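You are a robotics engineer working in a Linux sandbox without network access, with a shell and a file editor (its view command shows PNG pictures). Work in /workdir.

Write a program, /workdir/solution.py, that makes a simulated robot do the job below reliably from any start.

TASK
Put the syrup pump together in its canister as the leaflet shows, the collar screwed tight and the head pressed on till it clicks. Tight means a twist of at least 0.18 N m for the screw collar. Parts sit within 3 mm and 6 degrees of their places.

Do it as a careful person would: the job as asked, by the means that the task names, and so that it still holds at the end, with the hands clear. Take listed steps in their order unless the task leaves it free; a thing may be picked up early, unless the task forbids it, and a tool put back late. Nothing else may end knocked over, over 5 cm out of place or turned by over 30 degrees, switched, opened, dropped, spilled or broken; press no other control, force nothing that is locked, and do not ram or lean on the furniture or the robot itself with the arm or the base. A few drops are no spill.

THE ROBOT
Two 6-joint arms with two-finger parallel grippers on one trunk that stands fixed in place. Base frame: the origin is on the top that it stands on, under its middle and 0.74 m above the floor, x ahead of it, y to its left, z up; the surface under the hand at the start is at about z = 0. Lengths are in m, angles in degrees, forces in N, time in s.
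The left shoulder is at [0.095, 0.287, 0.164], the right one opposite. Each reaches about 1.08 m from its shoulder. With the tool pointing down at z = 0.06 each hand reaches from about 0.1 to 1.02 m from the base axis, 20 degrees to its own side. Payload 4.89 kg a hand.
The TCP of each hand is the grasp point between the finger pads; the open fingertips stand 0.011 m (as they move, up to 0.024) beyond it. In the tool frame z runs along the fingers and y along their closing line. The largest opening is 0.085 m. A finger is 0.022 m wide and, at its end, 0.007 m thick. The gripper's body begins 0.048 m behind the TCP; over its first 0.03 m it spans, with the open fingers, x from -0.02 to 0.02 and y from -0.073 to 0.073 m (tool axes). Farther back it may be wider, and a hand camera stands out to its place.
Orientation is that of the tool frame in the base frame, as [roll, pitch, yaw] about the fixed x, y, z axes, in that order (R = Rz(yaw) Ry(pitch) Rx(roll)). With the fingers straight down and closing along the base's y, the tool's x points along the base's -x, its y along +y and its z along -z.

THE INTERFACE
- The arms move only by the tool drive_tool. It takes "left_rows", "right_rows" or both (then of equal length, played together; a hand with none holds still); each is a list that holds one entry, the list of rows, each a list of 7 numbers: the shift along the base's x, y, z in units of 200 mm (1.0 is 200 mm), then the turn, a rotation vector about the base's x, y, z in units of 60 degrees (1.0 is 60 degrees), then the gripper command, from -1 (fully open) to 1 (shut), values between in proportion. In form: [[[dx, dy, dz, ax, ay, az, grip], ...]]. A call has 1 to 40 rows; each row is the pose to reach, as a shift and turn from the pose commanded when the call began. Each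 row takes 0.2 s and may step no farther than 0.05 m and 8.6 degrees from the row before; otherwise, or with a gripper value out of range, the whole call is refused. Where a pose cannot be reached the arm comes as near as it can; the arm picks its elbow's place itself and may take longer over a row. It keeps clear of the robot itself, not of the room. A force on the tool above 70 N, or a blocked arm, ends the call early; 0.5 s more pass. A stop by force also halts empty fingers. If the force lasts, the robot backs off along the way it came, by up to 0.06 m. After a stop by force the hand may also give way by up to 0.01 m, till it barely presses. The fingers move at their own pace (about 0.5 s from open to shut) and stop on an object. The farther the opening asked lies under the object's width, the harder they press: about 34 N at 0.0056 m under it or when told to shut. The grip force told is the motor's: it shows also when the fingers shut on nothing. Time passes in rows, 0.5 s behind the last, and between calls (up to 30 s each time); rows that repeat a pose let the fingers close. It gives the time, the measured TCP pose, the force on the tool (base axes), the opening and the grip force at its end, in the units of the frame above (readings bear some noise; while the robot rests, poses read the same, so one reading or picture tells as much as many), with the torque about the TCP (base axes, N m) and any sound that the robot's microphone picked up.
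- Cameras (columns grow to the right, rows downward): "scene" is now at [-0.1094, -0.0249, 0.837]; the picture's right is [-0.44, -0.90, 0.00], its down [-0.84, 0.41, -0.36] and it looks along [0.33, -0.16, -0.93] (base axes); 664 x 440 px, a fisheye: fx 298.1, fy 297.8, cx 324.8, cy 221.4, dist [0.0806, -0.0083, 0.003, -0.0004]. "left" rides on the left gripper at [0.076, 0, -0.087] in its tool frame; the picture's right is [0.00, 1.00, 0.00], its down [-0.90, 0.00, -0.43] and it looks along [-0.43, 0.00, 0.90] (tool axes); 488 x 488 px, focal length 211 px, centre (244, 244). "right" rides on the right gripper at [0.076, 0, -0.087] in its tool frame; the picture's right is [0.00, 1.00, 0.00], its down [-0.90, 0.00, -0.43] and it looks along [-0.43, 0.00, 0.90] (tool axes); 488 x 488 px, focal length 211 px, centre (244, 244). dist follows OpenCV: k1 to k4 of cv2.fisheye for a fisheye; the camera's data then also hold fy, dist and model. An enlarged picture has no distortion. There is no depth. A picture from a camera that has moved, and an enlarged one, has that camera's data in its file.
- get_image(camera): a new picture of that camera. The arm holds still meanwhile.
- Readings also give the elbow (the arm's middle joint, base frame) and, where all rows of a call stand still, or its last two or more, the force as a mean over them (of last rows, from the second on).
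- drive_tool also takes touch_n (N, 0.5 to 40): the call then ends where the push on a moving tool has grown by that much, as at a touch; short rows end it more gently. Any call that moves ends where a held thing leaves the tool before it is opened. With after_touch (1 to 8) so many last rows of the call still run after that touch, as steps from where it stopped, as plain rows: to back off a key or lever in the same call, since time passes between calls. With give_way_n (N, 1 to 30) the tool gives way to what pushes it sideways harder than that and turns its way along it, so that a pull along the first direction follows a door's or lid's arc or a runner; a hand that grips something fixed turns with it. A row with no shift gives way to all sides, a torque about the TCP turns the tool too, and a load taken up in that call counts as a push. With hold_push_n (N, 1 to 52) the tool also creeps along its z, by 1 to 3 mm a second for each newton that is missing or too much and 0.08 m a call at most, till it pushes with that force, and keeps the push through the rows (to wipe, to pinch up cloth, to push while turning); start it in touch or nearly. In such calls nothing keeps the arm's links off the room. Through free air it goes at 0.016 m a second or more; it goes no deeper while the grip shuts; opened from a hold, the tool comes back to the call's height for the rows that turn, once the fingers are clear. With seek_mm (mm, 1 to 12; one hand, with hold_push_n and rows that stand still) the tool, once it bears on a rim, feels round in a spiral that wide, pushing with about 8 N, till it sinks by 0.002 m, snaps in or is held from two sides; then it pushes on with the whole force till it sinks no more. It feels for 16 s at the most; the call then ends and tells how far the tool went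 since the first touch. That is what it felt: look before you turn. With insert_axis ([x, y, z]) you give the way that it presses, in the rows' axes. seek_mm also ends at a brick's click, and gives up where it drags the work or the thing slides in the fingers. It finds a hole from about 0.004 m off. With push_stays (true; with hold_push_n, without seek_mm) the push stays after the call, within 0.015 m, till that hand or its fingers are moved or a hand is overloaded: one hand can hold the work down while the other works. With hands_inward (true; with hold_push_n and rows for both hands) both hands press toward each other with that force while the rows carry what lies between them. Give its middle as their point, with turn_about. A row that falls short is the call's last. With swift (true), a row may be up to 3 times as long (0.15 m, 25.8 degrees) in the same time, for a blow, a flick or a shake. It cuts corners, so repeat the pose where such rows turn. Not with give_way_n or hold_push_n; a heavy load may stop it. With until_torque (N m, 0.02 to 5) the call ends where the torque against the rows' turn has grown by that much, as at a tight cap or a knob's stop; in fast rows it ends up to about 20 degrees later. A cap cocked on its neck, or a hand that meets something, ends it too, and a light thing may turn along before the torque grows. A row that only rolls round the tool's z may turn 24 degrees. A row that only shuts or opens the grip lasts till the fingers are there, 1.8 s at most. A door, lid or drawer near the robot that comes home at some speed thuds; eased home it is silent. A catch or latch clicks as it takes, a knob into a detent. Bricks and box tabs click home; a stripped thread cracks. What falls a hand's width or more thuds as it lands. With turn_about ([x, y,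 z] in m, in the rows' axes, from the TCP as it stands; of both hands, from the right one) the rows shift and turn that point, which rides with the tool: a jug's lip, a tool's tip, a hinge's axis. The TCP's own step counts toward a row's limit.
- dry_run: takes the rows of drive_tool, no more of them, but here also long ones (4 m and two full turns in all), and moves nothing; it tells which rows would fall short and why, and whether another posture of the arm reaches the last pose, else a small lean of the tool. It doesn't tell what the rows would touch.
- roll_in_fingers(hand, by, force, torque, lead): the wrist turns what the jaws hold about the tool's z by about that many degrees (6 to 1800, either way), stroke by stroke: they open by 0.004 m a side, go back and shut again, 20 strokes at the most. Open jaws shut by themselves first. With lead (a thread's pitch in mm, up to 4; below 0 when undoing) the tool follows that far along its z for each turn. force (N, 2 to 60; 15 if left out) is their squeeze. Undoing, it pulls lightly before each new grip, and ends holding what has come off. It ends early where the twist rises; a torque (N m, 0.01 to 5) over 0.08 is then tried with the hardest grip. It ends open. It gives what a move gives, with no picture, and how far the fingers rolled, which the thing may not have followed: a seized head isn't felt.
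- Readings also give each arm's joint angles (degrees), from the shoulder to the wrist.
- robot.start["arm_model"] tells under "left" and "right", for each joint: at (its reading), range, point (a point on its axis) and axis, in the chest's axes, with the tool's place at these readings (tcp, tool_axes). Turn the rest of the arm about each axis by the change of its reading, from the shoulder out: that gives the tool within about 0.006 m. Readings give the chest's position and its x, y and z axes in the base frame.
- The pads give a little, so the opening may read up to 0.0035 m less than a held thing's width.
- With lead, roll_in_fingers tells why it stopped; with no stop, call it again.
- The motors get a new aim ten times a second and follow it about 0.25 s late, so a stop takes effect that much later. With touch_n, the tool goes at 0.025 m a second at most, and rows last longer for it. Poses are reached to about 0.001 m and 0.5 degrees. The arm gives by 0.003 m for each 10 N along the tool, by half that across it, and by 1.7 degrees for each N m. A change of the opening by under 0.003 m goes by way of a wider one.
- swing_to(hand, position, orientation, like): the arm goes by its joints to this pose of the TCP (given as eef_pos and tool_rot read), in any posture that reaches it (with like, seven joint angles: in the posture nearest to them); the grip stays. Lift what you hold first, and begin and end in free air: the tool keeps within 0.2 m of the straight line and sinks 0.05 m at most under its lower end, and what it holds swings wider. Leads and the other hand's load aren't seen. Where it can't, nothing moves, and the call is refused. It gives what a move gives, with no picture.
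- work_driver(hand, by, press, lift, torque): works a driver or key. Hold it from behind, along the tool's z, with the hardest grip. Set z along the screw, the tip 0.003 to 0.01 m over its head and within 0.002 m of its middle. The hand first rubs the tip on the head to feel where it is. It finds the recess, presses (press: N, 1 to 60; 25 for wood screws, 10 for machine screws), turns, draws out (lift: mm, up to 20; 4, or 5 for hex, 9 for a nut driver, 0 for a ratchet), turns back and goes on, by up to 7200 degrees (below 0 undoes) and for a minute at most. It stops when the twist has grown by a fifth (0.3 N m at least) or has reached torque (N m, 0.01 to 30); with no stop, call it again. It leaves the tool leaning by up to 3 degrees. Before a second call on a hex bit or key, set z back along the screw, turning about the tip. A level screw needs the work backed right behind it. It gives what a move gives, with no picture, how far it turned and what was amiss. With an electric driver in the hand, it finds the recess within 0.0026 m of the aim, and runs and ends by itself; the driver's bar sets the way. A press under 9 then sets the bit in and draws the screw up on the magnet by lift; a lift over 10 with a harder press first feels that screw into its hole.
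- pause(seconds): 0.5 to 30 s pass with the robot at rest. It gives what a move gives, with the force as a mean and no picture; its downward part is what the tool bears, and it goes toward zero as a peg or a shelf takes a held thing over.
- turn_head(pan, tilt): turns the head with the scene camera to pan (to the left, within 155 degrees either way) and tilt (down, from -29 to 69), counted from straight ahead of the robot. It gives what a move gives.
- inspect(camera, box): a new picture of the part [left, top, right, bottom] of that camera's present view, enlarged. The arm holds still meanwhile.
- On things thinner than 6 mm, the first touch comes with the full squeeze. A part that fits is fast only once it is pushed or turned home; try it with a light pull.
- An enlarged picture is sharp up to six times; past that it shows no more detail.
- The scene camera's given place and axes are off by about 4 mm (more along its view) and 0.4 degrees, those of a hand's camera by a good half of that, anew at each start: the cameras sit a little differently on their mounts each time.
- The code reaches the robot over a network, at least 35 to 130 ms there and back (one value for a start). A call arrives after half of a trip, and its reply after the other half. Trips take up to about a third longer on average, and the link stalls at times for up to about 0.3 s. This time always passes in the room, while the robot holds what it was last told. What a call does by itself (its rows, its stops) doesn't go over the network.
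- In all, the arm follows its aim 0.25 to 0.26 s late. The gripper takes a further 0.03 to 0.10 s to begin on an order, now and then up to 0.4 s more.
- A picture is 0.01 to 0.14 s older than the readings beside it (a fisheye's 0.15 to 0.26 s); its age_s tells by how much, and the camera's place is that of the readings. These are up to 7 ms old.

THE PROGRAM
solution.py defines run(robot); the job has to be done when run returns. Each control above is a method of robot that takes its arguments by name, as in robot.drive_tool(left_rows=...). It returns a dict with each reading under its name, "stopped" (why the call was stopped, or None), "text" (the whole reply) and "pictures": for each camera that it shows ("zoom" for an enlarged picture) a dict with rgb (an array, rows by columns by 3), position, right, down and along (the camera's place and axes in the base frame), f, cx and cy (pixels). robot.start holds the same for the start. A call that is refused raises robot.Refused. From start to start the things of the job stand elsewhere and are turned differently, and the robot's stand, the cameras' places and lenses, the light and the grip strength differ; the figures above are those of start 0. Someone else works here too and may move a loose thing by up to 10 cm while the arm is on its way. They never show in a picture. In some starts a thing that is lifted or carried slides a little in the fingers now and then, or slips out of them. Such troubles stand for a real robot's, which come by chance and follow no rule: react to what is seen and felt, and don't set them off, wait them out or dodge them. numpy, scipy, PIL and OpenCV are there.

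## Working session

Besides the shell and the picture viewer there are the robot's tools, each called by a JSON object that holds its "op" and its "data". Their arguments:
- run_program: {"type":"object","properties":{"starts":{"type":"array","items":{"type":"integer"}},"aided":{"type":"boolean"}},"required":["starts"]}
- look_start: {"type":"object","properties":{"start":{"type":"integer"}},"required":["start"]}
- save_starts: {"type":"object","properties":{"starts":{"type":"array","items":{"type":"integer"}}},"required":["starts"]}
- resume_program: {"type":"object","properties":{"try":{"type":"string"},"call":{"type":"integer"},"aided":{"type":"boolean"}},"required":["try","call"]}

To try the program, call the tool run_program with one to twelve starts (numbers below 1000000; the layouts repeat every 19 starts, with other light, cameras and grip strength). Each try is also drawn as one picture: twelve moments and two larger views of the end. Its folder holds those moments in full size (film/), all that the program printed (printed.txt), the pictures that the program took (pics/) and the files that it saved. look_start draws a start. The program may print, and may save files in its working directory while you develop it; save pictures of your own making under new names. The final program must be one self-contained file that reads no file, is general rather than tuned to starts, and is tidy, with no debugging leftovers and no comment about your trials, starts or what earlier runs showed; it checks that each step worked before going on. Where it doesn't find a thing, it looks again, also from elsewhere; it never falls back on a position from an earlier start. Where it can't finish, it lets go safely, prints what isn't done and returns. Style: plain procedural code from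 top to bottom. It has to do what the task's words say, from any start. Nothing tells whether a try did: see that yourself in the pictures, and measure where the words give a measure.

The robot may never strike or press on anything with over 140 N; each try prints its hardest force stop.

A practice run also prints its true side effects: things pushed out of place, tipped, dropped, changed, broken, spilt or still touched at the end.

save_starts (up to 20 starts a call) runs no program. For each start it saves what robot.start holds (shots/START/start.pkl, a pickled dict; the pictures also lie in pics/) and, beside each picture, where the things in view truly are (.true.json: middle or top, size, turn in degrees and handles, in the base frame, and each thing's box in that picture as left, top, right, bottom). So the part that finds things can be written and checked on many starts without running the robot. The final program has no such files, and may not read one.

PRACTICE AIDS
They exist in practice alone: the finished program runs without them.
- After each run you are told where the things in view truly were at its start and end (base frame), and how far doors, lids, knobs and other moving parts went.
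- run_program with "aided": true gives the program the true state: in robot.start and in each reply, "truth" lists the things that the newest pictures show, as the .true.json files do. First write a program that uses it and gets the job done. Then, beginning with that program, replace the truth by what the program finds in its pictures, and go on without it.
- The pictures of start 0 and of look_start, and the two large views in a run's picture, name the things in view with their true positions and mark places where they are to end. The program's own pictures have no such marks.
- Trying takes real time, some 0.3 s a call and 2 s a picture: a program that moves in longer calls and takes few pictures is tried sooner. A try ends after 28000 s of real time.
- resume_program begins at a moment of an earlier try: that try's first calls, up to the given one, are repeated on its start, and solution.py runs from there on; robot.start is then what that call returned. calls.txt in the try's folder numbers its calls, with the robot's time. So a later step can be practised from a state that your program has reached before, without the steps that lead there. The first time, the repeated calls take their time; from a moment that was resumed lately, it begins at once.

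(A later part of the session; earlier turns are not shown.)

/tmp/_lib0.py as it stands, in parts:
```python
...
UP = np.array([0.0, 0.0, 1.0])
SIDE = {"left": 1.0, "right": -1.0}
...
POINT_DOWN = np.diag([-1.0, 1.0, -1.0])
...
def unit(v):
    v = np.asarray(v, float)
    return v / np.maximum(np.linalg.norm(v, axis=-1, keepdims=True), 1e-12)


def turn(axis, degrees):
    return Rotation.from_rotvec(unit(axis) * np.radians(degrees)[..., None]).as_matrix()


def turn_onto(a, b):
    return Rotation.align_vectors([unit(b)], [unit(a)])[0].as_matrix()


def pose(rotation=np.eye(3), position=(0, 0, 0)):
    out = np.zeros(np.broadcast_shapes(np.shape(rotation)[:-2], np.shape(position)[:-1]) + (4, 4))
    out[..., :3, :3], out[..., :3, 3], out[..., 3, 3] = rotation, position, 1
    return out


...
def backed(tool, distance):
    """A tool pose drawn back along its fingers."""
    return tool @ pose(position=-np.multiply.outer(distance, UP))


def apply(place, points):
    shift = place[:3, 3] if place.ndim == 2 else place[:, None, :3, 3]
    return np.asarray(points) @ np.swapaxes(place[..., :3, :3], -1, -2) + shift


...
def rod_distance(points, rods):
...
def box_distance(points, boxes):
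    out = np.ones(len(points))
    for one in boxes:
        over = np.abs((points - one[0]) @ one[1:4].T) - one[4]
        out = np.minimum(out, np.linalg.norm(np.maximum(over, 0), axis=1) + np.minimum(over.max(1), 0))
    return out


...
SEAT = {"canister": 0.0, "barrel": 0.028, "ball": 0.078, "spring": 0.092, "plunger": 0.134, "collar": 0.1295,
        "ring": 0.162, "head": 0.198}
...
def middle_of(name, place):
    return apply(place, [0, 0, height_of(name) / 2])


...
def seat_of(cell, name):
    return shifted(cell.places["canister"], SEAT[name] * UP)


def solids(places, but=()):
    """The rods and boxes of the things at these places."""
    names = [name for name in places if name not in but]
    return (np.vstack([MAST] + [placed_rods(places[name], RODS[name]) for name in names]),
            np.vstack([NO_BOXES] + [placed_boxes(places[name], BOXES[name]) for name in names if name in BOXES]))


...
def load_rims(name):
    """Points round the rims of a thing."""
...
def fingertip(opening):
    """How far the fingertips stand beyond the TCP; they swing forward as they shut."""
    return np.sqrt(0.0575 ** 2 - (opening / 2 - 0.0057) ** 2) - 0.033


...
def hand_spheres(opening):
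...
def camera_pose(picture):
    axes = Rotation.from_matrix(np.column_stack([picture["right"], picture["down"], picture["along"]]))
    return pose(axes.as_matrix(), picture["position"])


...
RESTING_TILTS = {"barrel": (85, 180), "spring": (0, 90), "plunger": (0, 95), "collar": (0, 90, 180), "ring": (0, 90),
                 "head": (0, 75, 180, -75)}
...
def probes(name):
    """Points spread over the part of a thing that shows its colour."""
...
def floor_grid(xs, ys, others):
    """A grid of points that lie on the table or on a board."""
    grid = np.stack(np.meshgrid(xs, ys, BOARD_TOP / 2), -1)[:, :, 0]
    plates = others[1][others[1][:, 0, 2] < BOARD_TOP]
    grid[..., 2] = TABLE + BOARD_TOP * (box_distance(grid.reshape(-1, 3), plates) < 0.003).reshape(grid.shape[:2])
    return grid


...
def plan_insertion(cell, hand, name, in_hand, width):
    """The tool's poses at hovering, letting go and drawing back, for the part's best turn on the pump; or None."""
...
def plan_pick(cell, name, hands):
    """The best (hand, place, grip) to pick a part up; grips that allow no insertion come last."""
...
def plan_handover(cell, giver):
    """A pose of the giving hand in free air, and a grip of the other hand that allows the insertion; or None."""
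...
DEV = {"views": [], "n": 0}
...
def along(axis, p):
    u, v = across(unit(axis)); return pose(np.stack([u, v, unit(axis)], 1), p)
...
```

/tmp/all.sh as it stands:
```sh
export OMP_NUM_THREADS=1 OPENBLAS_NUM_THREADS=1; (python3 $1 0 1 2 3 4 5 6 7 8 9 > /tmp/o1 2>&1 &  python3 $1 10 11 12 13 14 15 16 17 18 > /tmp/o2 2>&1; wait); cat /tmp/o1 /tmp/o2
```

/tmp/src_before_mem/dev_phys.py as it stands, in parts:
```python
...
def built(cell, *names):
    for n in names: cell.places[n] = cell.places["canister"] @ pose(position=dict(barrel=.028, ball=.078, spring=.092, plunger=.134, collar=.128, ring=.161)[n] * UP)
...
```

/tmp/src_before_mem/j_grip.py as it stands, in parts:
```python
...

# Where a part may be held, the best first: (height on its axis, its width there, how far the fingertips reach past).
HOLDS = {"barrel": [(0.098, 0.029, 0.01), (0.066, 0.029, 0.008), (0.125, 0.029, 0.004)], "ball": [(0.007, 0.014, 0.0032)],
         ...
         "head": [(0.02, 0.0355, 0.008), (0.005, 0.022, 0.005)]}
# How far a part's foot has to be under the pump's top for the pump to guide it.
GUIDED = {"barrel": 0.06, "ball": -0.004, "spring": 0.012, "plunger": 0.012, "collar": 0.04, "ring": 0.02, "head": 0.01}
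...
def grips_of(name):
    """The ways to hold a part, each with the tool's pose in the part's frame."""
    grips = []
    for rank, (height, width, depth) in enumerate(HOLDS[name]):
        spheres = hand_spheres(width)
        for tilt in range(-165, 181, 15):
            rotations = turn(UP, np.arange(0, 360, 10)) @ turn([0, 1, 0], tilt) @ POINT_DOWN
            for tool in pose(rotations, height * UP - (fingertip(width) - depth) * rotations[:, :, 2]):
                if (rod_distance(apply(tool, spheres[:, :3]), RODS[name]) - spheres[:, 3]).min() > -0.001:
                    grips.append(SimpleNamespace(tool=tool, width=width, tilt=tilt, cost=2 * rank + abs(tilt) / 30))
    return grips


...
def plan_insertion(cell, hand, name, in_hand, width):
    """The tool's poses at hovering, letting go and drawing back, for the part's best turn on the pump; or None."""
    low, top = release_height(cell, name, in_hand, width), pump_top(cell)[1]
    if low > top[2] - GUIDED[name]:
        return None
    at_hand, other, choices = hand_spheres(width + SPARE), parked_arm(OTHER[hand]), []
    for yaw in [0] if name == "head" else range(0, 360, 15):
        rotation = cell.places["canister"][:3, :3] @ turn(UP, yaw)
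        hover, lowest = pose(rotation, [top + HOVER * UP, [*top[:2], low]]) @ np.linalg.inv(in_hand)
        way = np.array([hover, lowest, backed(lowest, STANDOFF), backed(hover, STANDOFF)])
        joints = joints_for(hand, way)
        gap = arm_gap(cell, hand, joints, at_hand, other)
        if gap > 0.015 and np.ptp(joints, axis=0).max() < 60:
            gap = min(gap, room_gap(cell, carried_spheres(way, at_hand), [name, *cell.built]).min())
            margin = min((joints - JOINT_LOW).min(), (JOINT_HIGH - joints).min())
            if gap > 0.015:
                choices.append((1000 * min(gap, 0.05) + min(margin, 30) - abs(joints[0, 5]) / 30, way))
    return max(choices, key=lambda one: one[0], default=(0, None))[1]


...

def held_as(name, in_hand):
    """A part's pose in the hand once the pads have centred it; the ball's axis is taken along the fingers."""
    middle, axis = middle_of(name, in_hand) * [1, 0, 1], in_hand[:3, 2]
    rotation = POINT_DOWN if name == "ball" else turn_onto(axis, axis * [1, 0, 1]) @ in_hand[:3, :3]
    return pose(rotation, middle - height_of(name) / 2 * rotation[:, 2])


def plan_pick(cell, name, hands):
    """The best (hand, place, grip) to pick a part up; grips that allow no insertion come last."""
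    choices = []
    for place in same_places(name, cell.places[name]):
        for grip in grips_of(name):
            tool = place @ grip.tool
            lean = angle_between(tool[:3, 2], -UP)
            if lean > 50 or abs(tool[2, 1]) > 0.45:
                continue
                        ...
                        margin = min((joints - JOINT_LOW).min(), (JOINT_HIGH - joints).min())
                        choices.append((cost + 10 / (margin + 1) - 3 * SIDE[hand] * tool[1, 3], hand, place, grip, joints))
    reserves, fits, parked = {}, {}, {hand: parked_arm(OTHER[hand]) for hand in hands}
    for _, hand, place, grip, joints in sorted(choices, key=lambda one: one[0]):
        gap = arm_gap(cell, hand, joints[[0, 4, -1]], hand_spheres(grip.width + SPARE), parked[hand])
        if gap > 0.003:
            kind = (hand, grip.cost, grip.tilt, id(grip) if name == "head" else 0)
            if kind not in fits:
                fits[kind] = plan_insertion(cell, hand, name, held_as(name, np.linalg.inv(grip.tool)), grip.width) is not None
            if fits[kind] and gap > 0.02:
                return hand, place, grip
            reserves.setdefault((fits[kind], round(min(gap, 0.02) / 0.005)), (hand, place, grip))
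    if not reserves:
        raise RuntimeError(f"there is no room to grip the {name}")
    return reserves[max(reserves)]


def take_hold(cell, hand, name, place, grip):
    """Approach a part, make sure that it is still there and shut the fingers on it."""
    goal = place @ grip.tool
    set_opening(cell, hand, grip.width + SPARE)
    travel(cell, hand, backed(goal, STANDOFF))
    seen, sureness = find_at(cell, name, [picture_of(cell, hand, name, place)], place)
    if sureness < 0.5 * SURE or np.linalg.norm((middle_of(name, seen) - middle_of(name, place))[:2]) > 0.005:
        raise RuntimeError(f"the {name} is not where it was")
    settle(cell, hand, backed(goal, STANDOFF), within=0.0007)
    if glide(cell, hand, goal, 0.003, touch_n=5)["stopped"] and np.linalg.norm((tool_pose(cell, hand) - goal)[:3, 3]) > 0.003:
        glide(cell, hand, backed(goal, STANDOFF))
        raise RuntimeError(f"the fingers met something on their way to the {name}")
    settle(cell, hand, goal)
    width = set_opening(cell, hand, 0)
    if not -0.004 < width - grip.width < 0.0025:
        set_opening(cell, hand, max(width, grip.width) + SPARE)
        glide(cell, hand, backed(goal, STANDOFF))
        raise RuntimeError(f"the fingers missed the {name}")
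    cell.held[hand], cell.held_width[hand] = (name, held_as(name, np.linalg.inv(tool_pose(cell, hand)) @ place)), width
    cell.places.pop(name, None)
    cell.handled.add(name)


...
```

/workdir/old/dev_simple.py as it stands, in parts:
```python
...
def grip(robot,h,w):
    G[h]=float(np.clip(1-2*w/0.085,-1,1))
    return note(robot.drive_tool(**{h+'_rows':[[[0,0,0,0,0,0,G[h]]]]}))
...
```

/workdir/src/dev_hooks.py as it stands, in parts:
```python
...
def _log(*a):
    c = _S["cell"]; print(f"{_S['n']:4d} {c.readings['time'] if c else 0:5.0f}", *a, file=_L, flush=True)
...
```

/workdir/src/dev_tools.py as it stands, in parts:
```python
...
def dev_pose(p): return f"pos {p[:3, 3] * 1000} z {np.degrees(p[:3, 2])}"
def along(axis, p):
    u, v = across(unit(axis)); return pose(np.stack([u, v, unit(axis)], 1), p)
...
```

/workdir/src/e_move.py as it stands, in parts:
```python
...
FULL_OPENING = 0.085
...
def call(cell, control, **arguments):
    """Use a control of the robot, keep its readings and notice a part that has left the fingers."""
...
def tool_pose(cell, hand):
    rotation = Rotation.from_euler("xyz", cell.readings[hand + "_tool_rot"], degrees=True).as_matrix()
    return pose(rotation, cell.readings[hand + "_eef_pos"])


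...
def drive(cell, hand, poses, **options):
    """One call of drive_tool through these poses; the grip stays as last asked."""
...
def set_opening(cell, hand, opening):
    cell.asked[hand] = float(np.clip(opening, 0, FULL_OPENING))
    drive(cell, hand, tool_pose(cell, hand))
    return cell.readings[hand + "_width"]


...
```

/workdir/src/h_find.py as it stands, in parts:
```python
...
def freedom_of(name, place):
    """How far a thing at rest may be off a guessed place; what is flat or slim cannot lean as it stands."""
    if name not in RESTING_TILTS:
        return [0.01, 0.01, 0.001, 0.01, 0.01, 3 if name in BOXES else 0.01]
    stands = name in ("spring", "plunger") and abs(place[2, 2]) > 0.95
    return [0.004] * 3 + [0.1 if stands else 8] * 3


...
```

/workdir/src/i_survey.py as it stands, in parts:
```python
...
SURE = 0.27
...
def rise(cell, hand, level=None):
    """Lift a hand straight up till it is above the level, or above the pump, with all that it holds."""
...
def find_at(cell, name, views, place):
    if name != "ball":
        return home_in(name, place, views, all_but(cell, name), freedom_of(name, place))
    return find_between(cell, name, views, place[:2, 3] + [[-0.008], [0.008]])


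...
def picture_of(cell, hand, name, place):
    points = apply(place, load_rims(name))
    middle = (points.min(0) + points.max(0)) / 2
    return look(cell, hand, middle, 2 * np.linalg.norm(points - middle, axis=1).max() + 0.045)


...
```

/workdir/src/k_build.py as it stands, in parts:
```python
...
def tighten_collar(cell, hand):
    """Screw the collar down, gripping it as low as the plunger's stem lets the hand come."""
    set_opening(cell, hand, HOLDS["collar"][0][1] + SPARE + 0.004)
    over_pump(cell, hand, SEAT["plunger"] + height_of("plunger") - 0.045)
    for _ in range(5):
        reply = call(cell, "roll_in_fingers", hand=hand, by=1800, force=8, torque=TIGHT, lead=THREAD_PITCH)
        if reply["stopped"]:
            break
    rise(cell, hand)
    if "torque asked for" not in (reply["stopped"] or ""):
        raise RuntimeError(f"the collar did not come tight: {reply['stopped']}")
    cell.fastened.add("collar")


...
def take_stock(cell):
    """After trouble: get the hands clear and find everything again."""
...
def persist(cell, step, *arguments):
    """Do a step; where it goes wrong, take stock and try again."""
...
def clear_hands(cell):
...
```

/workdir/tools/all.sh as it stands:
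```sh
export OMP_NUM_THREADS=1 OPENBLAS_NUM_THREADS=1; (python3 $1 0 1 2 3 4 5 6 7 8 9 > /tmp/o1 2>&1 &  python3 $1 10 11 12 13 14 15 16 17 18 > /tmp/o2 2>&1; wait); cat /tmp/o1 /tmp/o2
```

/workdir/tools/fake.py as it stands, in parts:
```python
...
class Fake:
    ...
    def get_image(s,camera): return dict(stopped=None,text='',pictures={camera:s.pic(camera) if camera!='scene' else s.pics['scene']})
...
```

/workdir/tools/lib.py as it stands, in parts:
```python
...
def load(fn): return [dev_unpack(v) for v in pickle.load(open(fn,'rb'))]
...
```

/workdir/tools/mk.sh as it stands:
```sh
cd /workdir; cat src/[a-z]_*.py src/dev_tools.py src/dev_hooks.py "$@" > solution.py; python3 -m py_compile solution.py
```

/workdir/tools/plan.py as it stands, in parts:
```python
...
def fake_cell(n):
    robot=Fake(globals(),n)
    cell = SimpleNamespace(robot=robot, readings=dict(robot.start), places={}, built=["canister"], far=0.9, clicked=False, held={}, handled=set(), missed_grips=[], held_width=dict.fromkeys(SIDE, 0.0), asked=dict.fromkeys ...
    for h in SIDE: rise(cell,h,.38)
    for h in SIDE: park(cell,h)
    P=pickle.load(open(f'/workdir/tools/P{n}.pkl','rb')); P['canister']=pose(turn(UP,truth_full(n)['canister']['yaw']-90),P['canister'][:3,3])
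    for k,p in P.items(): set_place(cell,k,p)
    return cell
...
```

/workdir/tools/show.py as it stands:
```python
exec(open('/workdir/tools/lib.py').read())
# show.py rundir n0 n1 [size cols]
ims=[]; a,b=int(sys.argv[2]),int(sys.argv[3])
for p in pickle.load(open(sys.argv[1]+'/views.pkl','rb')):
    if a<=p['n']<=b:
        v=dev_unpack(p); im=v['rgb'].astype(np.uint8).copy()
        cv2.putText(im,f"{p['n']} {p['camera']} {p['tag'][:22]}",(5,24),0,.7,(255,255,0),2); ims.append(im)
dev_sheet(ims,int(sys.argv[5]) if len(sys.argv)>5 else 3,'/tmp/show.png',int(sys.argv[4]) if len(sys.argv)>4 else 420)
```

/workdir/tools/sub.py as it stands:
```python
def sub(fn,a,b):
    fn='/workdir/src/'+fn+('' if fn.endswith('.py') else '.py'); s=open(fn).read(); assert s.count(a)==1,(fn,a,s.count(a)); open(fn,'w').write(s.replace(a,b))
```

{"op": "run_program", "data": {"starts": [2,4,5,6,7,8], "aided": true}}

```text
start 2: the program ran to its end; ended at 891 s after 500 calls; force stops 0; side effects: none; picture: runs/021_start2/film.png
truly, at the start (base frame, m): syrup canister middle [0.281, -0.087, 0.072], turned -22.0 degrees; pump barrel middle [0.45, 0.341, 0.022], turned -120.0 degrees; valve ball middle [0.293, 0.202, 0.027], turned -102.0 degrees; steel spring middle [0.268, 0.328, 0.029], turned 83.0 degrees; pump plunger middle [0.214, 0.081, 0.038], turned 150.0 degrees; portion ring middle [0.152, -0.215, 0.007], turned -15.0 degrees; screw collar middle [0.432, -0.217, 0.025], turned -5.0 degrees; pump head middle [0.343, -0.427, 0.023], turned 84.0 degrees; leaflet middle [0.617, -0.061, 0.133], turned -92.0 degrees; parts board middle [0.358, -0.32, 0.017], turned -90.0 degrees; parts board middle [0.345, 0.253, 0.042], turned -102.0 degrees
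truly, at the end (base frame, m): syrup canister middle [0.281, -0.087, 0.072], turned -22.0 degrees; pump barrel middle [0.281, -0.087, 0.093], turned -88.0 degrees; valve ball middle [0.281, -0.087, 0.085], turned -112.0 degrees; pump plunger middle [0.282, -0.087, 0.172], turned -142.0 degrees; portion ring middle [0.281, -0.086, 0.169], turned 77.0 degrees; screw collar middle [0.281, -0.087, 0.146], turned 150.0 degrees; pump head middle [0.27, -0.113, 0.212], turned -24.0 degrees
Trouble: the barrel is not where it was.
Trouble: the spring is not where it was.
The pump is put together.

start 4: the program ran to its end; ended at 711 s after 394 calls; force stops 0; side effects: none; picture: runs/021_start4/film.png
truly, at the start (base frame, m): syrup canister middle [0.387, -0.069, 0.072], turned -31.0 degrees; pump barrel middle [0.275, 0.141, 0.017], turned 37.0 degrees; steel spring middle [0.406, 0.313, 0.029], turned 172.0 degrees; pump plunger middle [0.47, 0.077, 0.038], turned -149.0 degrees; portion ring middle [0.387, -0.195, 0.007], turned 125.0 degrees; screw collar middle [0.339, -0.29, 0.025], turned -73.0 degrees; pump head middle [0.411, -0.428, 0.023], turned -20.0 degrees; parts board middle [0.313, 0.265, 0.042], turned -106.0 degrees; leaflet middle [0.613, -0.056, 0.133], turned -93.0 degrees; parts board middle [0.339, -0.335, 0.017], turned -92.0 degrees
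truly, at the end (base frame, m): syrup canister middle [0.387, -0.069, 0.072], turned -31.0 degrees; pump barrel middle [0.387, -0.068, 0.093], turned -18.0 degrees; steel spring middle [0.387, -0.069, 0.113], turned 44.0 degrees; pump plunger middle [0.387, -0.068, 0.172], turned -36.0 degrees; portion ring middle [0.387, -0.068, 0.169], turned 19.0 degrees; screw collar middle [0.387, -0.069, 0.146], turned 22.0 degrees; pump head middle [0.371, -0.093, 0.213], turned -32.0 degrees
The pump is put together.

start 5: the program ran to its end; ended at 937 s after 581 calls; force stops 0; side effects: none; picture: runs/021_start5/film.png
truly, at the start (base frame, m): syrup canister middle [0.394, 0.07, 0.072], turned -7.0 degrees; pump barrel middle [0.192, 0.233, 0.017], turned 136.0 degrees; steel spring middle [0.366, 0.244, 0.029], turned 82.0 degrees; pump plunger middle [0.287, 0.271, 0.046], turned 172.0 degrees; portion ring middle [0.406, -0.127, 0.015], turned 127.0 degrees; screw collar middle [0.444, -0.278, 0.025], turned 87.0 degrees; pump head middle [0.284, -0.201, 0.023], turned 120.0 degrees; leaflet middle [0.601, 0.112, 0.133], turned -94.0 degrees; parts board middle [0.338, -0.193, 0.017], turned -87.0 degrees; parts board middle [0.31, 0.343, 0.042], turned -106.0 degrees
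truly, at the end (base frame, m): syrup canister middle [0.394, 0.07, 0.072], turned -7.0 degrees; pump plunger middle [0.394, 0.07, 0.172], turned -133.0 degrees; portion ring middle [0.394, 0.07, 0.169], turned 140.0 degrees; screw collar middle [0.394, 0.07, 0.146], turned -171.0 degrees; pump head middle [0.385, -0.046, 0.012], turned -104.0 degrees
Trouble: the head slipped out of the fingers.
Trouble: there is no room to grip the head.
Trouble: there is no room to grip the head.
Trouble: there is no room to grip the head.
Trouble: there is no room to grip the head.
Trouble: there is no room to grip the head.
Giving up, as the step failed again and again. Not done: head.

start 6: the program ran to its end; ended at 821 s after 449 calls; force stops 0; side effects: none; picture: runs/021_start6/film.png
truly, at the start (base frame, m): syrup canister middle [0.316, 0.017, 0.072], turned -126.0 degrees; pump barrel middle [0.264, 0.177, 0.015], turned 173.0 degrees; steel spring middle [0.367, 0.362, 0.029], turned 33.0 degrees; pump plunger middle [0.426, 0.416, 0.046], turned -135.0 degrees; portion ring middle [0.449, -0.232, 0.015], turned 136.0 degrees; screw collar middle [0.406, -0.327, 0.025], turned -170.0 degrees; pump head middle [0.217, -0.217, 0.023], turned -98.0 degrees; leaflet middle [0.608, 0.019, 0.133], turned -92.0 degrees; parts board middle [0.343, -0.235, 0.017], turned -78.0 degrees; parts board middle [0.328, 0.369, 0.042], turned -94.0 degrees
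truly, at the end (base frame, m): syrup canister middle [0.316, 0.017, 0.072], turned -126.0 degrees; pump plunger middle [0.316, 0.017, 0.172], turned -150.0 degrees; portion ring middle [0.316, 0.017, 0.169], turned 78.0 degrees; screw collar middle [0.316, 0.017, 0.146], turned 60.0 degrees; pump head middle [0.293, 0.034, 0.213], turned -127.0 degrees
Trouble: the spring is not where it was.
The pump is put together.

start 7: the program ran to its end; ended at 781 s after 417 calls; force stops 0; side effects: none; picture: runs/021_start7/film.png
truly, at the start (base frame, m): syrup canister middle [0.19, -0.062, 0.072], turned 171.0 degrees; pump barrel middle [0.207, 0.278, 0.023], turned -72.0 degrees; steel spring middle [0.398, 0.253, 0.029], turned 105.0 degrees; pump plunger middle [0.384, 0.191, 0.046], turned -129.0 degrees; portion ring middle [0.316, 0.018, 0.007], turned 7.0 degrees; screw collar middle [0.379, -0.172, 0.017], turned -119.0 degrees; pump head middle [0.333, -0.442, 0.023], turned 115.0 degrees; leaflet middle [0.568, -0.067, 0.133], turned -90.0 degrees; parts board middle [0.301, 0.186, 0.042], turned -89.0 degrees
truly, at the end (base frame, m): syrup canister middle [0.189, -0.062, 0.072], turned 164.0 degrees; steel spring middle [0.189, -0.062, 0.113], turned -117.0 degrees; pump plunger middle [0.19, -0.062, 0.172], turned 31.0 degrees; portion ring middle [0.19, -0.062, 0.169], turned -128.0 degrees; screw collar middle [0.189, -0.062, 0.146], turned 51.0 degrees; pump head middle [0.198, -0.034, 0.213], turned 165.0 degrees
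The pump is put together.

start 8: the program ran to its end; ended at 832 s after 434 calls; force stops 0; side effects: none; picture: runs/021_start8/film.png
truly, at the start (base frame, m): syrup canister middle [0.344, 0.003, 0.072], turned -106.0 degrees; pump barrel middle [0.322, 0.213, 0.022], turned 94.0 degrees; steel spring middle [0.194, 0.227, 0.029], turned -86.0 degrees; pump plunger middle [0.244, 0.328, 0.046], turned -33.0 degrees; portion ring middle [0.217, -0.231, 0.015], turned 118.0 degrees; screw collar middle [0.199, -0.372, 0.025], turned 49.0 degrees; pump head middle [0.399, -0.355, 0.023], turned 161.0 degrees; leaflet middle [0.562, 0.036, 0.133], turned -88.0 degrees; parts board middle [0.28, -0.317, 0.017], turned -72.0 degrees; parts board middle [0.304, 0.307, 0.042], turned -86.0 degrees
truly, at the end (base frame, m): syrup canister middle [0.343, 0.003, 0.072], turned -106.0 degrees; pump plunger middle [0.343, 0.003, 0.172], turned -75.0 degrees; portion ring middle [0.343, 0.003, 0.169], turned -140.0 degrees; screw collar middle [0.343, 0.003, 0.146], turned 39.0 degrees; pump head middle [0.315, 0.011, 0.213], turned -105.0 degrees
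The pump is put together.
```

```bash
cd /workdir; for s in 2 4 5 6 7 8; do echo == $s; grep -E "tighten_collar'|rolled|rings 0.00(1|75)|ome_in (head|barrel)|END|leant|thud" runs/021_start$s/log.txt | awk '!seen[$1 $3]++' | cut -c1-150; grep -B3 "TROUBLE" runs/021_start$s/log.txt | cut -c1-170 | head -9; done; grep -E "head" runs/021_start5/log.txt | tail -22 | cut -c1-170 | head -8
```

```text
== 2
 174   274     home_in barrel 0.30 at [281.9 -87.9  91.9] tilt 1.1 err [ 0.9 -0.9 -1.1] ttilt 0
 177   280     rings 0.001 median 24 ridge 1.17
 209   326     rings 0.001 median 56 ridge 1.24
 289   435     rings 0.0075 median 43 ridge 3.69
 374   647   ! ['tighten_collar'] ['fingers rolled: 690.0', 'strokes: 8']
 374   647     rolled [0.281, -0.0867, 0.1621] [0.0, 0.0, -0.01]
 375   670   ! ['tighten_collar'] ['fingers rolled: 110.0', 'strokes: 3', 'stopped: the twist at the wrist rose to the torque asked for']
 375   670     rolled [0.2807, -0.0869, 0.1629] [0.0, 0.01, 0.0]
 498   886     home_in head 0.68 at [ 269.8 -113.9  211.8] tilt 0.9 err [-0.2 -0.9 -0.2] ttilt 0 dyaw 0.5
 500   891 END real 1201 cpu 103 MB 362
  93   148     find_between ['locate'] barrel 0.76 at [449.3 341.6  21.1] tilt 92.9 err [-0.7  0.6 -0.9] ttilt 93
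  94   148     plan left 90 3.0
  97   156     find_at ['take_hold'] barrel 0.07 at [448.1 347.8  14.7] tilt 59.8 err [-14.9 -67.2  -0.3] ttilt 85
  97   156   TROUBLE the barrel is not where it was ['pick_up', 'take_hold']
--
 214   334     fit ['check_canister', 'pick_up'] canister 0.77 at [281.8 -85.1  70.5] tilt 0.0 err [ 0.8  1.9 -1.5] ttilt 0 dyaw 112.0 moved [1.  1.2 0. ]
 214   334     plan left -15 0.5
 218   346     find_at ['take_hold'] spring 0.56 at [261.5 329.8  17.5] tilt 0.2 err [ -6.5   1.8 -11.5] ttilt 0
 218   346   TROUBLE the spring is not where it was ['pick_up', 'take_hold']
== 4
 127   204     home_in barrel 0.27 at [386.2 -67.3  92.5] tilt 0.3 err [-0.8  1.7 -0.5] ttilt 0
 130   208     rings 0.001 median 34 ridge 1.18
 165   256     rings 0.001 median 83 ridge 1.30
 199   310     rings 0.0075 median 56 ridge 2.42
 286   518   ! ['tighten_collar'] ['fingers rolled: 857.0', 'strokes: 7', 'stopped: the twist at the wrist rose to the torque asked for']
 286   518     rolled [0.387, -0.0688, 0.1622] [0.01, 0.03, 0.02]
 393   705     home_in head 0.51 at [370.5 -93.1 212.6] tilt 0.8 err [-0.5 -0.1 -0.4] ttilt 0 dyaw 0.1
 394   711 END real 1031 cpu 89 MB 364
== 5
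 130   221     home_in barrel 0.27 at [392.7  68.   92.5] tilt 0.8 err [-0.3 -1.  -0.5] ttilt 0
 133   225     rings 0.001 median 40 ridge 1.38
 178   286     rings 0.001 median 73 ridge 1.61
 214   342     rings 0.0075 median 63 ridge 2.68
 311   578   ! ['tighten_collar'] ['fingers rolled: 802.0', 'strokes: 9', 'stopped: the twist at the wrist rose to the torque asked for']
 311   578     rolled [0.3936, 0.0699, 0.1627] [0.01, -0.01, -0.02]
 384   719   ! ['travel'] ['heard: thud', 'stopped in row 20 (right hand): the held thing left the tool; the commanded pose is now the measured one']
 421   759     home_in head 0.04 at [387.4  39.3 219.6] tilt 6.9 err [  2.4  85.3 207.6] ttilt 82 dyaw 96.7
 460   801     home_in head 0.04 at [388.9  38.7 220.1] tilt 6.6 err [  3.9  84.7 208.1] ttilt 82 dyaw 92.4
 499   842     home_in head 0.04 at [389.4  37.4 220.9] tilt 2.2 err [  4.4  83.4 208.9] ttilt 82 dyaw 91.2
 538   884     home_in head 0.04 at [387.2  39.5 218.6] tilt 5.2 err [  2.2  85.5 206.6] ttilt 82 dyaw 92.7
 577   926     home_in head 0.03 at [388.9  44.1 218.3] tilt 3.8 err [  3.9  90.1 206.3] ttilt 82 dyaw 95.5
 581   937 END real 1328 cpu 106 MB 375
 381   710     shut 0.0356 35.8 [0.4, 0.4, -0.2]
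 383   715 put_in
 384   719   ! ['travel'] ['heard: thud', 'stopped in row 20 (right hand): the held thing left the tool; the commanded pose is now the measured one']
 384   719   TROUBLE the head slipped out of the fingers ['put_in', 'travel', 'drive', 'call']
--
 423   764     fit ['check_canister', 'find_label'] canister 0.70 at [393.2  70.   70.6] tilt 0.0 err [-0.8  0.  -1.4] ttilt 0 dyaw -0.0 moved [-0.1  0.1  0.1]
 423   764     label at [393.2  70.   70.5] tilt 0.0 err [-0.8  0.  -1.5] ttilt 0 dyaw 0.0
 423   764 pick_up head
 423   764   TROUBLE there is no room to grip the head ['pick_up', 'plan_pick']
== 6
 130   226     home_in barrel 0.25 at [316.3  16.4  92.3] tilt 0.7 err [ 0.3 -0.6 -0.7] ttilt 0
 133   231     rings 0.001 median 44 ridge 1.16
 169   282     rings 0.001 median 92 ridge 1.41
 254   396     rings 0.0075 median 65 ridge 2.49
 342   608   ! ['tighten_collar'] ['fingers rolled: 690.0', 'strokes: 8']
 342   608     rolled [0.3162, 0.0164, 0.1617] [0.01, 0.0, -0.01]
 343   631   ! ['tighten_collar'] ['fingers rolled: 110.0', 'strokes: 3', 'stopped: the twist at the wrist rose to the torque asked for']
 343   631     rolled [0.3158, 0.0168, 0.1631] [-0.01, -0.02, -0.02]
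 448   816     home_in head 0.72 at [292.1  34.7 212.3] tilt 1.7 err [-0.9  0.7 -0.7] ttilt 1 dyaw 0.3
 449   821 END real 1143 cpu 90 MB 366
 174   290     fit ['check_canister', 'pick_up'] canister 0.78 at [316.8  17.4  70.4] tilt 0.0 err [ 0.8  0.4 -1.6] ttilt 0 dyaw -144.0 moved [ 0.8  1.  -0.1]
 174   290     plan left 0 0.0
 178   301     find_at ['take_hold'] spring 0.50 at [363.9 367.2  17.1] tilt 0.3 err [ -3.1   5.2 -11.9] ttilt 0
 178   301   TROUBLE the spring is not where it was ['pick_up', 'take_hold']
== 7
 128   217     home_in barrel 0.33 at [190.3 -60.6  92.4] tilt 0.6 err [ 0.3  0.4 -0.6] ttilt 0
 131   223     rings 0.001 median 40 ridge 1.19
 170   281     rings 0.001 median 86 ridge 1.15
 213   349     rings 0.0075 median 61 ridge 2.14
 306   585   ! ['tighten_collar'] ['fingers rolled: 821.0', 'strokes: 10', 'stopped: the twist at the wrist rose to the torque asked for']
 306   585     rolled [0.1902, -0.0622, 0.1619] [0.0, 0.02, 0.04]
 416   776     home_in head 0.70 at [197.7 -33.9 212.5] tilt 1.5 err [-0.3  0.1 -0.5] ttilt 1 dyaw -0.2
 417   781 END real 1138 cpu 87 MB 364
== 8
 130   223     home_in barrel 0.29 at [343.1   2.9  92.5] tilt 0.8 err [-0.9 -0.1 -0.5] ttilt 0
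 133   230     rings 0.001 median 39 ridge 1.09
 176   297     rings 0.001 median 80 ridge 1.21
 214   356     rings 0.0075 median 58 ridge 3.19
 319   604   ! ['tighten_collar'] ['fingers rolled: 852.0', 'strokes: 7']
 319   604     rolled [0.3438, 0.0031, 0.1622] [-0.03, -0.01, -0.02]
 320   624   ! ['tighten_collar'] ['fingers rolled: 11.0', 'strokes: 2', 'stopped: the twist at the wrist rose to the torque asked for']
 320   624     rolled [0.3435, 0.0027, 0.1626] [0.05, 0.0, 0.0]
 433   826     home_in head 0.58 at [315.3  11.2 213.1] tilt 1.6 err [0.3 0.2 0.1] ttilt 0 dyaw -0.0
 434   832 END real 1167 cpu 84 MB 361
 462   806   TROUBLE there is no room to grip the head ['pick_up', 'plan_pick']
 494   832     find_at ['survey'] head 0.83 at [383.1 -46.   12.5] tilt 83.5 err [-1.9  0.   0.5] ttilt 82 dyaw 44.2
 494   832 look_at_pump right head
 499   842     home_in head 0.04 at [389.4  37.4 220.9] tilt 2.2 err [  4.4  83.4 208.9] ttilt 82 dyaw 91.2
 499   842     home_in head 0.04 at [389.5  37.6 222.2] tilt 8.7 err [  4.5  83.6 210.2] ttilt 82 dyaw 96.7
 499   842 <lambda> head
 501   847 pick_up head
 501   847   TROUBLE there is no room to grip the head ['pick_up', 'plan_pick']
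```

```bash
cd /workdir && python3 tools/show.py runs/021_start5 385 416 700 2; grep -n "roll_in" runs/021_start2/calls.txt; tail -3 runs/021_start5/calls.txt; sed -n 383,388p runs/021_start5/calls.txt
```

```text
374:374 647.2 s roll_in_fingers
375:375 670.1 s roll_in_fingers
579 931.3 s inspect
580 933.0 s drive_tool
581 937.2 s drive_tool
383 714.6 s drive_tool
384 719.3 s drive_tool
385 720.9 s pause
386 722.1 s drive_tool
387 726.8 s drive_tool
388 730.8 s drive_tool
```

View /tmp/show.png

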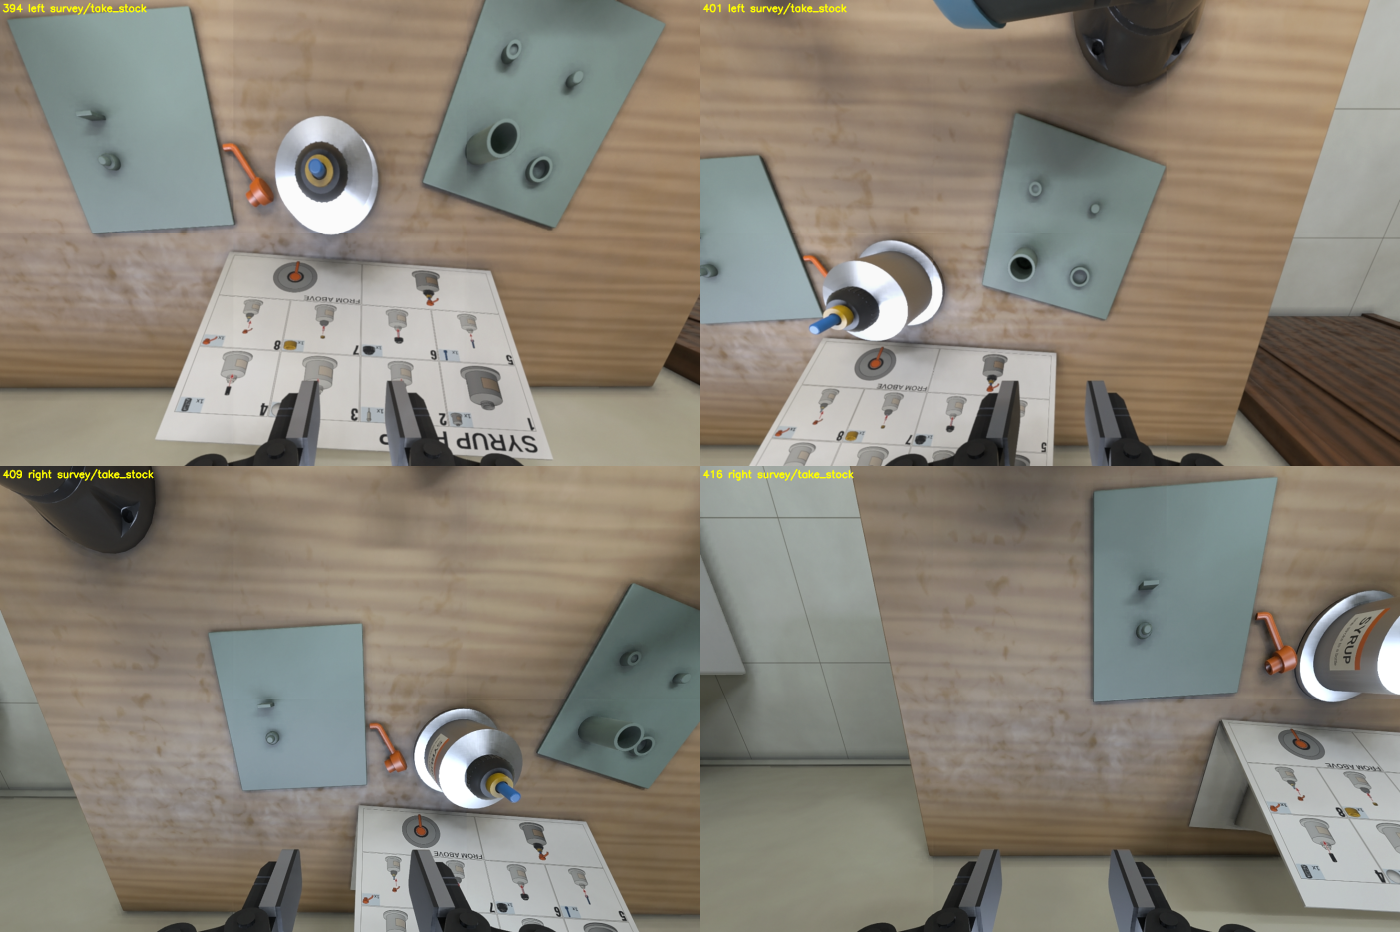

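```bash
cd /workdir && cat tools/plan.py && cat > /tmp/e5.py <<'EOF'
exec(open('/workdir/tools/sub.py').read())
s=open('/workdir/src/j_grip.py').read()
a=s[s.index('# Where a part may be held'):s.index("# How far a part's foot has to be")]
sub('j_grip',a,'''# Where a part may be held, the best first: (a round piece's axis, the place along it, the width there,
# how far the fingertips reach past the axis).
AXIS, SPOUT = np.eye(4), pose(turn([0, 1, 0], 92.7), 0.021 * UP)
HOLDS = {"barrel": [(AXIS, 0.098, 0.029, 0.01), (AXIS, 0.066, 0.029, 0.008), (AXIS, 0.125, 0.029, 0.004), (AXIS, 0.026, 0.01, 0.004)],
         "ball": [(AXIS, 0.007, 0.014, 0.0032)],
         "spring": [(AXIS, 0.034, 0.02, 0.006)],
         "plunger": [(AXIS, 0.06, 0.012, 0.004), (AXIS, 0.04, 0.012, 0.005), (AXIS, 0.007, 0.022, 0.006)],
         "collar": [(AXIS, 0.01, 0.0535, 0.005)],
         "ring": [(AXIS, 0.007, 0.025, 0.004)],
         "head": [(AXIS, 0.02, 0.0355, 0.008), (AXIS, 0.005, 0.022, 0.005), (SPOUT, 0.045, 0.0086, 0.004)]}
''')
sub('j_grip','''    for rank, (height, width, depth) in enumerate(HOLDS[name]):
        spheres = hand_spheres(width)
''','''    for rank, (axis, along, width, depth) in enumerate(HOLDS[name]):
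        spheres, hold = hand_spheres(width), axis @ pose(position=along * UP)
''')
sub('j_grip','pose(rotations, height * UP - (fingertip(width) - depth) * rotations[:, :, 2])','hold @ backed(pose(rotations), fingertip(width) - depth)')
sub('j_grip','SimpleNamespace(tool=tool, width','SimpleNamespace(tool=tool, hold=hold, width')
s=open('/workdir/src/j_grip.py').read()
a=s[s.index('def held_as'):s.index("def plan_pick")]
sub('j_grip',a,'''def held_as(name, grip, in_hand):
    """A part's pose in the hand once the pads have centred it; the ball's axis is taken along the fingers."""
    hold = in_hand @ grip.hold
    rotation = POINT_DOWN if name == "ball" else turn_onto(hold[:3, 2], hold[:3, 2] * [1, 0, 1]) @ hold[:3, :3]
    return pose(rotation, hold[:3, 3] * [1, 0, 1]) @ np.linalg.inv(grip.hold)


''')
sub('j_grip','held_as(name, np.linalg.inv(grip.tool))','held_as(name, grip, np.linalg.inv(grip.tool))')
sub('j_grip','held_as(name, np.linalg.inv(tool_pose','held_as(name, grip, np.linalg.inv(tool_pose')
sub('j_grip','''    if low > top[2] - GUIDED[name]:
''','''    pads = apply(np.linalg.inv(in_hand), (fingertip(width) - 0.006) * UP)
    if low > top[2] - GUIDED[name] or np.hypot(*pads[:2]) > 0.02:
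''')
sub('j_grip','''    seen, sureness = find_at(cell, name, [picture_of(cell, hand, name, place)], place)
    if sureness < 0.5 * SURE or np.linalg.norm((middle_of(name, seen) - middle_of(name, place))[:2]) > 0.005:
''','''    view = picture_of(cell, hand, name, place)
    seen, sureness = find_at(cell, name, [view], place)
    sight = unit(middle_of(name, place) - view["eye"][:3, 3])
    if sureness < 0.5 * SURE or np.linalg.norm(np.cross(middle_of(name, seen) - middle_of(name, place), sight)) > 0.005:
''')
sub('h_find','''    return [0.004] * 3 + [0.1 if stands else 8] * 3''','''    return [0.004, 0.004, 0.001, 0.1, 0.1, 0.1] if stands else [0.004] * 3 + [8] * 3''')
sub('k_build','HOLDS["collar"][0][1]','grips_of("collar")[0].width')
sub('dev_tools','def along(axis, p):','def dev_along(axis, p):')
EOF
python3 /tmp/e5.py; bash tools/mk.sh
```

```text
import sys; sys.path.insert(0,'/workdir/tools'); from lib import *
from fake import Fake
def fake_cell(n):
    robot=Fake(globals(),n)
    cell = SimpleNamespace(robot=robot, readings=dict(robot.start), places={}, built=["canister"], far=0.9, clicked=False, held={}, handled=set(), missed_grips=[], held_width=dict.fromkeys(SIDE, 0.0), asked=dict.fromkeys(SIDE, FULL_OPENING), mount=robot.mount, mount_error=dict.fromkeys(SIDE, np.eye(4)))
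    for h in SIDE: rise(cell,h,.38)
    for h in SIDE: park(cell,h)
    P=pickle.load(open(f'/workdir/tools/P{n}.pkl','rb')); P['canister']=pose(turn(UP,truth_full(n)['canister']['yaw']-90),P['canister'][:3,3])
    for k,p in P.items(): set_place(cell,k,p)
    return cell
if __name__=='__main__':
  for n in map(int,sys.argv[1:]):
    cell=fake_cell(n); o=[]; t0=time.time()
    for name in list(SEAT)[1:]:
        try:
            h,p,g=plan_pick(cell,name,SIDE); T=p@g.tool
            gap=room_gap(cell,carried_spheres(backed(T,np.linspace(0,.04,5)),hand_spheres(g.width+SPARE)),[name]).min()
            w=plan_insertion(cell,h,name,held_as(name,np.linalg.inv(g.tool)),g.width)
            o.append(f'{name[:3]} {h[0]} t{g.tilt} l{angle_between(T[:3,2],-UP):.0f} g{gap*1000:.1f} a{1000*arm_gap(cell,h,joints_for(h,T),hand_spheres(g.width+SPARE),parked_arm(OTHER[h])):.0f} '+('NOINS' if w is None else ''))
            if w is None:
                cell.held[h]=(name,np.linalg.inv(g.tool)); cell.readings[h+'_width']=g.width; cell.places.pop(name); r=plan_handover(cell,h); cell.held={}
                o.append('HO none' if r is None else f'HO z{r[0][:3,2]} t{r[1].tilt}')
        except RuntimeError as e: o.append(str(e))
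        cell.built.append(name); cell.places[name]=seat_of(cell,name)
    print(n,' | '.join(o),round(time.time()-t0),flush=True)
```

```bash
cd /workdir && sed -i 's/held_as(name,np/held_as(name,g,np/; s/clicked=False/bumps=0, fastened=set()/' tools/plan.py && cat > tools/drops.py <<'EOF'
import sys; sys.path.insert(0,'/workdir/tools'); from plan import *
def cases(n, per=3):
    rng=np.random.default_rng(n); cell=fake_cell(n)
    for name in list(SEAT)[1:]:
        home=cell.places.pop(name); can=cell.places['canister'][:3,3]; k=0
        while k<per:
            tilts={'head':(0,82,180,-82),'barrel':(85,),'plunger':(95,),'spring':(0,90,90)}.get(name,RESTING_TILTS.get(name,[0]))
            tilt=rng.choice(tilts); r=turn(UP,rng.uniform(0,360))@turn([1,0,0],tilt)
            xy=(can+rng.uniform(0,1)*(home[:3,3]-can))[:2]+rng.normal(0,.07,2)
            m=floor_grid([xy[0]],[xy[1]],solids(cell.places))[0,0]; rims=load_rims(name)
            p=pose(r,m-[*(r@probes(name).mean(0))[:2],(rims@r[2]).min()])
            pts=np.vstack([apply(p,rims),apply(p,probes(name))]); rods,boxes=solids(cell.places)
            if min(rod_distance(pts,rods).min(),box_distance(pts,boxes).min())<-.0005 or xy[0]>cell.far-.14 or xy[0]<.06: continue
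            k+=1; cell.places[name]=p; cell.held={}
            yield cell,name,tilt,p
        cell.built.append(name); cell.places[name]=seat_of(cell,name)
def outcome(cell,name):
    try: h,p,g=plan_pick(cell,name,SIDE)
    except RuntimeError: return 'NOGRIP'
    ih=held_as(name,g,np.linalg.inv(g.tool))
    if plan_insertion(cell,h,name,ih,g.width) is not None: return 'direct'
    cell.held[h]=(name,ih); cell.readings[h+'_width']=g.width; q=cell.places.pop(name); r=plan_handover(cell,h); cell.held={}; cell.places[name]=q
    return 'handover' if r else f'NOHANDOVER {h} tilt {g.tilt} w {g.width}'
if __name__=='__main__':
  for n in map(int,sys.argv[1:]):
    for i,(cell,name,tilt,p) in enumerate(cases(n)):
        m=middle_of(name,p)
        print(n,i,name,tilt,outcome(cell,name),m[:2]*1000,f"from can {1000*np.linalg.norm((m-cell.places['canister'][:3,3])[:2]):.0f}",flush=True)
EOF
time bash tools/all.sh tools/drops.py > /tmp/drops.txt; awk '{print $3,$4,$5}' /tmp/drops.txt | sort | uniq -c; grep NO /tmp/drops.txt | head -70
```

```text
      6 ball 0 NOGRIP
     51 ball 0 direct
      2 barrel 85 NOGRIP
     46 barrel 85 direct
      9 barrel 85 handover
     15 collar 0 direct
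     18 collar 180 handover
      1 collar 90 NOGRIP
     23 collar 90 direct
     15 head -82 handover
     10 head 0 direct
     16 head 180 handover
     16 head 82 handover
      2 plunger 95 NOGRIP
     47 plunger 95 direct
      8 plunger 95 handover
      4 ring 0 NOGRIP
     30 ring 0 direct
      1 ring 90 NOGRIP
     22 ring 90 direct
     21 spring 0 direct
      2 spring 90 NOGRIP
     34 spring 90 direct
0 3 ball 0 NOGRIP [482.3  57.3] from can 111
0 5 ball 0 NOGRIP [445.9 158.8] from can 132
1 14 collar 90 NOGRIP [344.4 -10.7] from can 90
5 15 ring 0 NOGRIP [538.8   7.9] from can 159
6 8 spring 90 NOGRIP [373.   78.9] from can 84
7 0 barrel 85 NOGRIP [181.4 378.9] from can 440
7 5 ball 0 NOGRIP [270.1 -78.8] from can 81
8 4 ball 0 NOGRIP [366.2 193.6] from can 192
10 4 ball 0 NOGRIP [323.1  19.4] from can 79
10 5 ball 0 NOGRIP [206.8  -8. ] from can 81
12 17 ring 0 NOGRIP [ 285.3 -202.2] from can 176
13 11 plunger 95 NOGRIP [266.2   5.9] from can 94
13 17 ring 90 NOGRIP [ 345.2 -304.1] from can 263
15 15 ring 0 NOGRIP [328.4  -2.5] from can 80
16 1 barrel 85 NOGRIP [349.6  73.3] from can 203
17 11 plunger 95 NOGRIP [255.5 -83.1] from can 86
17 16 ring 0 NOGRIP [ 295.2 -119.7] from can 80
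18 8 spring 90 NOGRIP [413.6 -61.8] from can 167
real	5m7.317s
user	8m52.660s
sys	0m19.305s
```

```bash
cd /workdir && cat > src/dev_resume.py <<'EOF'


class _Robot:
    def __init__(self, robot): self._r = robot; self.start = dict(robot.start); self.start["pictures"] = {h: robot.get_image(camera=h)["pictures"][h] for h in SIDE}
    def __getattr__(self, k): return getattr(self._r, k)
def dev_cell(robot, run, n):
    robot = _Robot(robot); V = [p for p in pickle.load(open(f"/workdir/runs/{run}/views.pkl", "rb")) if p["n"] <= n]; p = V[-1]
    cell = SimpleNamespace(robot=robot, readings=dict(robot.start), places=p["places"], bumps=0, far=p["places"]["leaflet"][0, 3] + .08, built=p["built"],
                           handled=set(list(SEAT)[:len(p["built"]) + 1]), fastened={"collar"} & set(p["built"]), missed_grips=[], held={}, mount={},
                           held_width={h: robot.start[h + "_width"] for h in SIDE}, asked={h: robot.start[h + "_width"] for h in SIDE},
                           mount_error={q["camera"]: np.linalg.inv(q["given"]) @ q["eye"] for q in V})
    for h in SIDE:
        cell.mount[h] = np.linalg.inv(tool_pose(cell, h)) @ camera_pose(robot.start["pictures"][h]); cell.asked[h] = min(cell.asked[h], FULL_OPENING)
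        if robot.start[h + "_gripper_force"] > 5:
            cell.asked[h] = 0
            if robot.start[h + "_width"] > .004 and h in p["held"]: cell.held[h] = p["held"][h]
    _S["cell"] = cell; _S["n"] = n + 2
    return cell
def run(robot):
    try: dev_main(robot)
    finally: pickle.dump(DEV["views"], open("views.pkl", "wb")); _log("END")
EOF
cat > /tmp/r1.py <<'EOF'
def dev_main(robot):
    cell = dev_cell(robot, "021_start2", 375); hand = "right"
    if abs(tool_pose(cell, hand)[2, 3] - .163) > .01: hand = "left"
    set_opening(cell, hand, 0)
    for sign in (1, -1):
        for k in range(14):
            drive(cell, hand, tool_pose(cell, hand) @ pose(turn(UP, sign * 0.25)))
            r = call(cell, "pause", seconds=0.6)
            print(sign, r[hand + "_tool_rot"][2], r[hand + "_ft_torque"][2], end=" | ")
        print()
        set_opening(cell, hand, 0.07); set_opening(cell, hand, 0)
    set_opening(cell, hand, 0.07); rise(cell, hand)
EOF
bash tools/mk.sh src/dev_resume.py /tmp/r1.py
```

```text
(no output)
```

{"op": "resume_program", "data": {"try": "021_start2", "call": 375, "aided": true}}

```text
start 2: the program ran to its end; ended at 737 s after 65 calls; force stops 0; side effects: none; picture: runs/022_start2/film.png
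truly, at the start (base frame, m): syrup canister middle [0.281, -0.087, 0.072], turned -22.0 degrees; pump barrel middle [0.45, 0.341, 0.022], turned -120.0 degrees; valve ball middle [0.293, 0.202, 0.027], turned -102.0 degrees; steel spring middle [0.268, 0.328, 0.029], turned 83.0 degrees; pump plunger middle [0.214, 0.081, 0.038], turned 150.0 degrees; portion ring middle [0.152, -0.215, 0.007], turned -15.0 degrees; screw collar middle [0.432, -0.217, 0.025], turned -5.0 degrees; pump head middle [0.343, -0.427, 0.023], turned 84.0 degrees; leaflet middle [0.617, -0.061, 0.133], turned -92.0 degrees; parts board middle [0.358, -0.32, 0.017], turned -90.0 degrees; parts board middle [0.345, 0.253, 0.042], turned -102.0 degrees
truly, at the end (base frame, m): syrup canister middle [0.281, -0.088, 0.072], turned -23.0 degrees; pump plunger middle [0.28, -0.087, 0.172], turned -141.0 degrees; portion ring middle [0.152, -0.215, 0.007], turned -15.0 degrees; screw collar middle [0.281, -0.088, 0.146], turned 149.0 degrees; pump head middle [0.343, -0.427, 0.023], turned 84.0 degrees; parts board middle [0.358, -0.32, 0.017], turned -90.0 degrees; leaflet middle [0.617, -0.061, 0.133], turned -92.0 degrees; parts board middle [0.345, 0.252, 0.042], turned -102.0 degrees
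1 171.2 0.13 | 1 171.1 0.12 | 1 170.9 0.12 | 1 170.7 0.09 | 1 170.4 0.28 | 1 170.2 0.1 | 1 170.0 0.19 | 1 169.6 0.04 | 1 169.4 0.23 | 1 169.2 0.29 | 1 169.1 0.27 | 1 168.5 0.16 | 1 168.1 -0.01 | 1 168.0 0.35 | 
-1 168.1 0.1 | -1 168.1 -0.04 | -1 168.4 -0.06 | -1 168.5 -0.04 | -1 168.8 -0.1 | -1 168.9 -0.23 | -1 169.2 -0.15 | -1 169.3 -0.11 | -1 169.6 -0.22 | -1 169.8 -0.25 | -1 170.1 -0.23 | -1 170.4 -0.21 | -1 170.7 -0.05 | -1 170.8 -0.02 |
```

```bash
cd /workdir && cat > tools/res.sh <<'EOF'
# res.sh RUN N : dev build that takes stock and finishes the job from call N of RUN
cat > /tmp/r2.py <<E2
def dev_main(robot):
    cell = dev_cell(robot, "$1", $2)
    take_stock(cell)
    for name in list(SEAT)[len(cell.built):][:${3:-9}]: persist(cell, build_in, name)
    clear_hands(cell)
E2
bash /workdir/tools/mk.sh src/dev_resume.py /tmp/r2.py
EOF
bash tools/res.sh 021_start5 385
```

```text
(no output)
```

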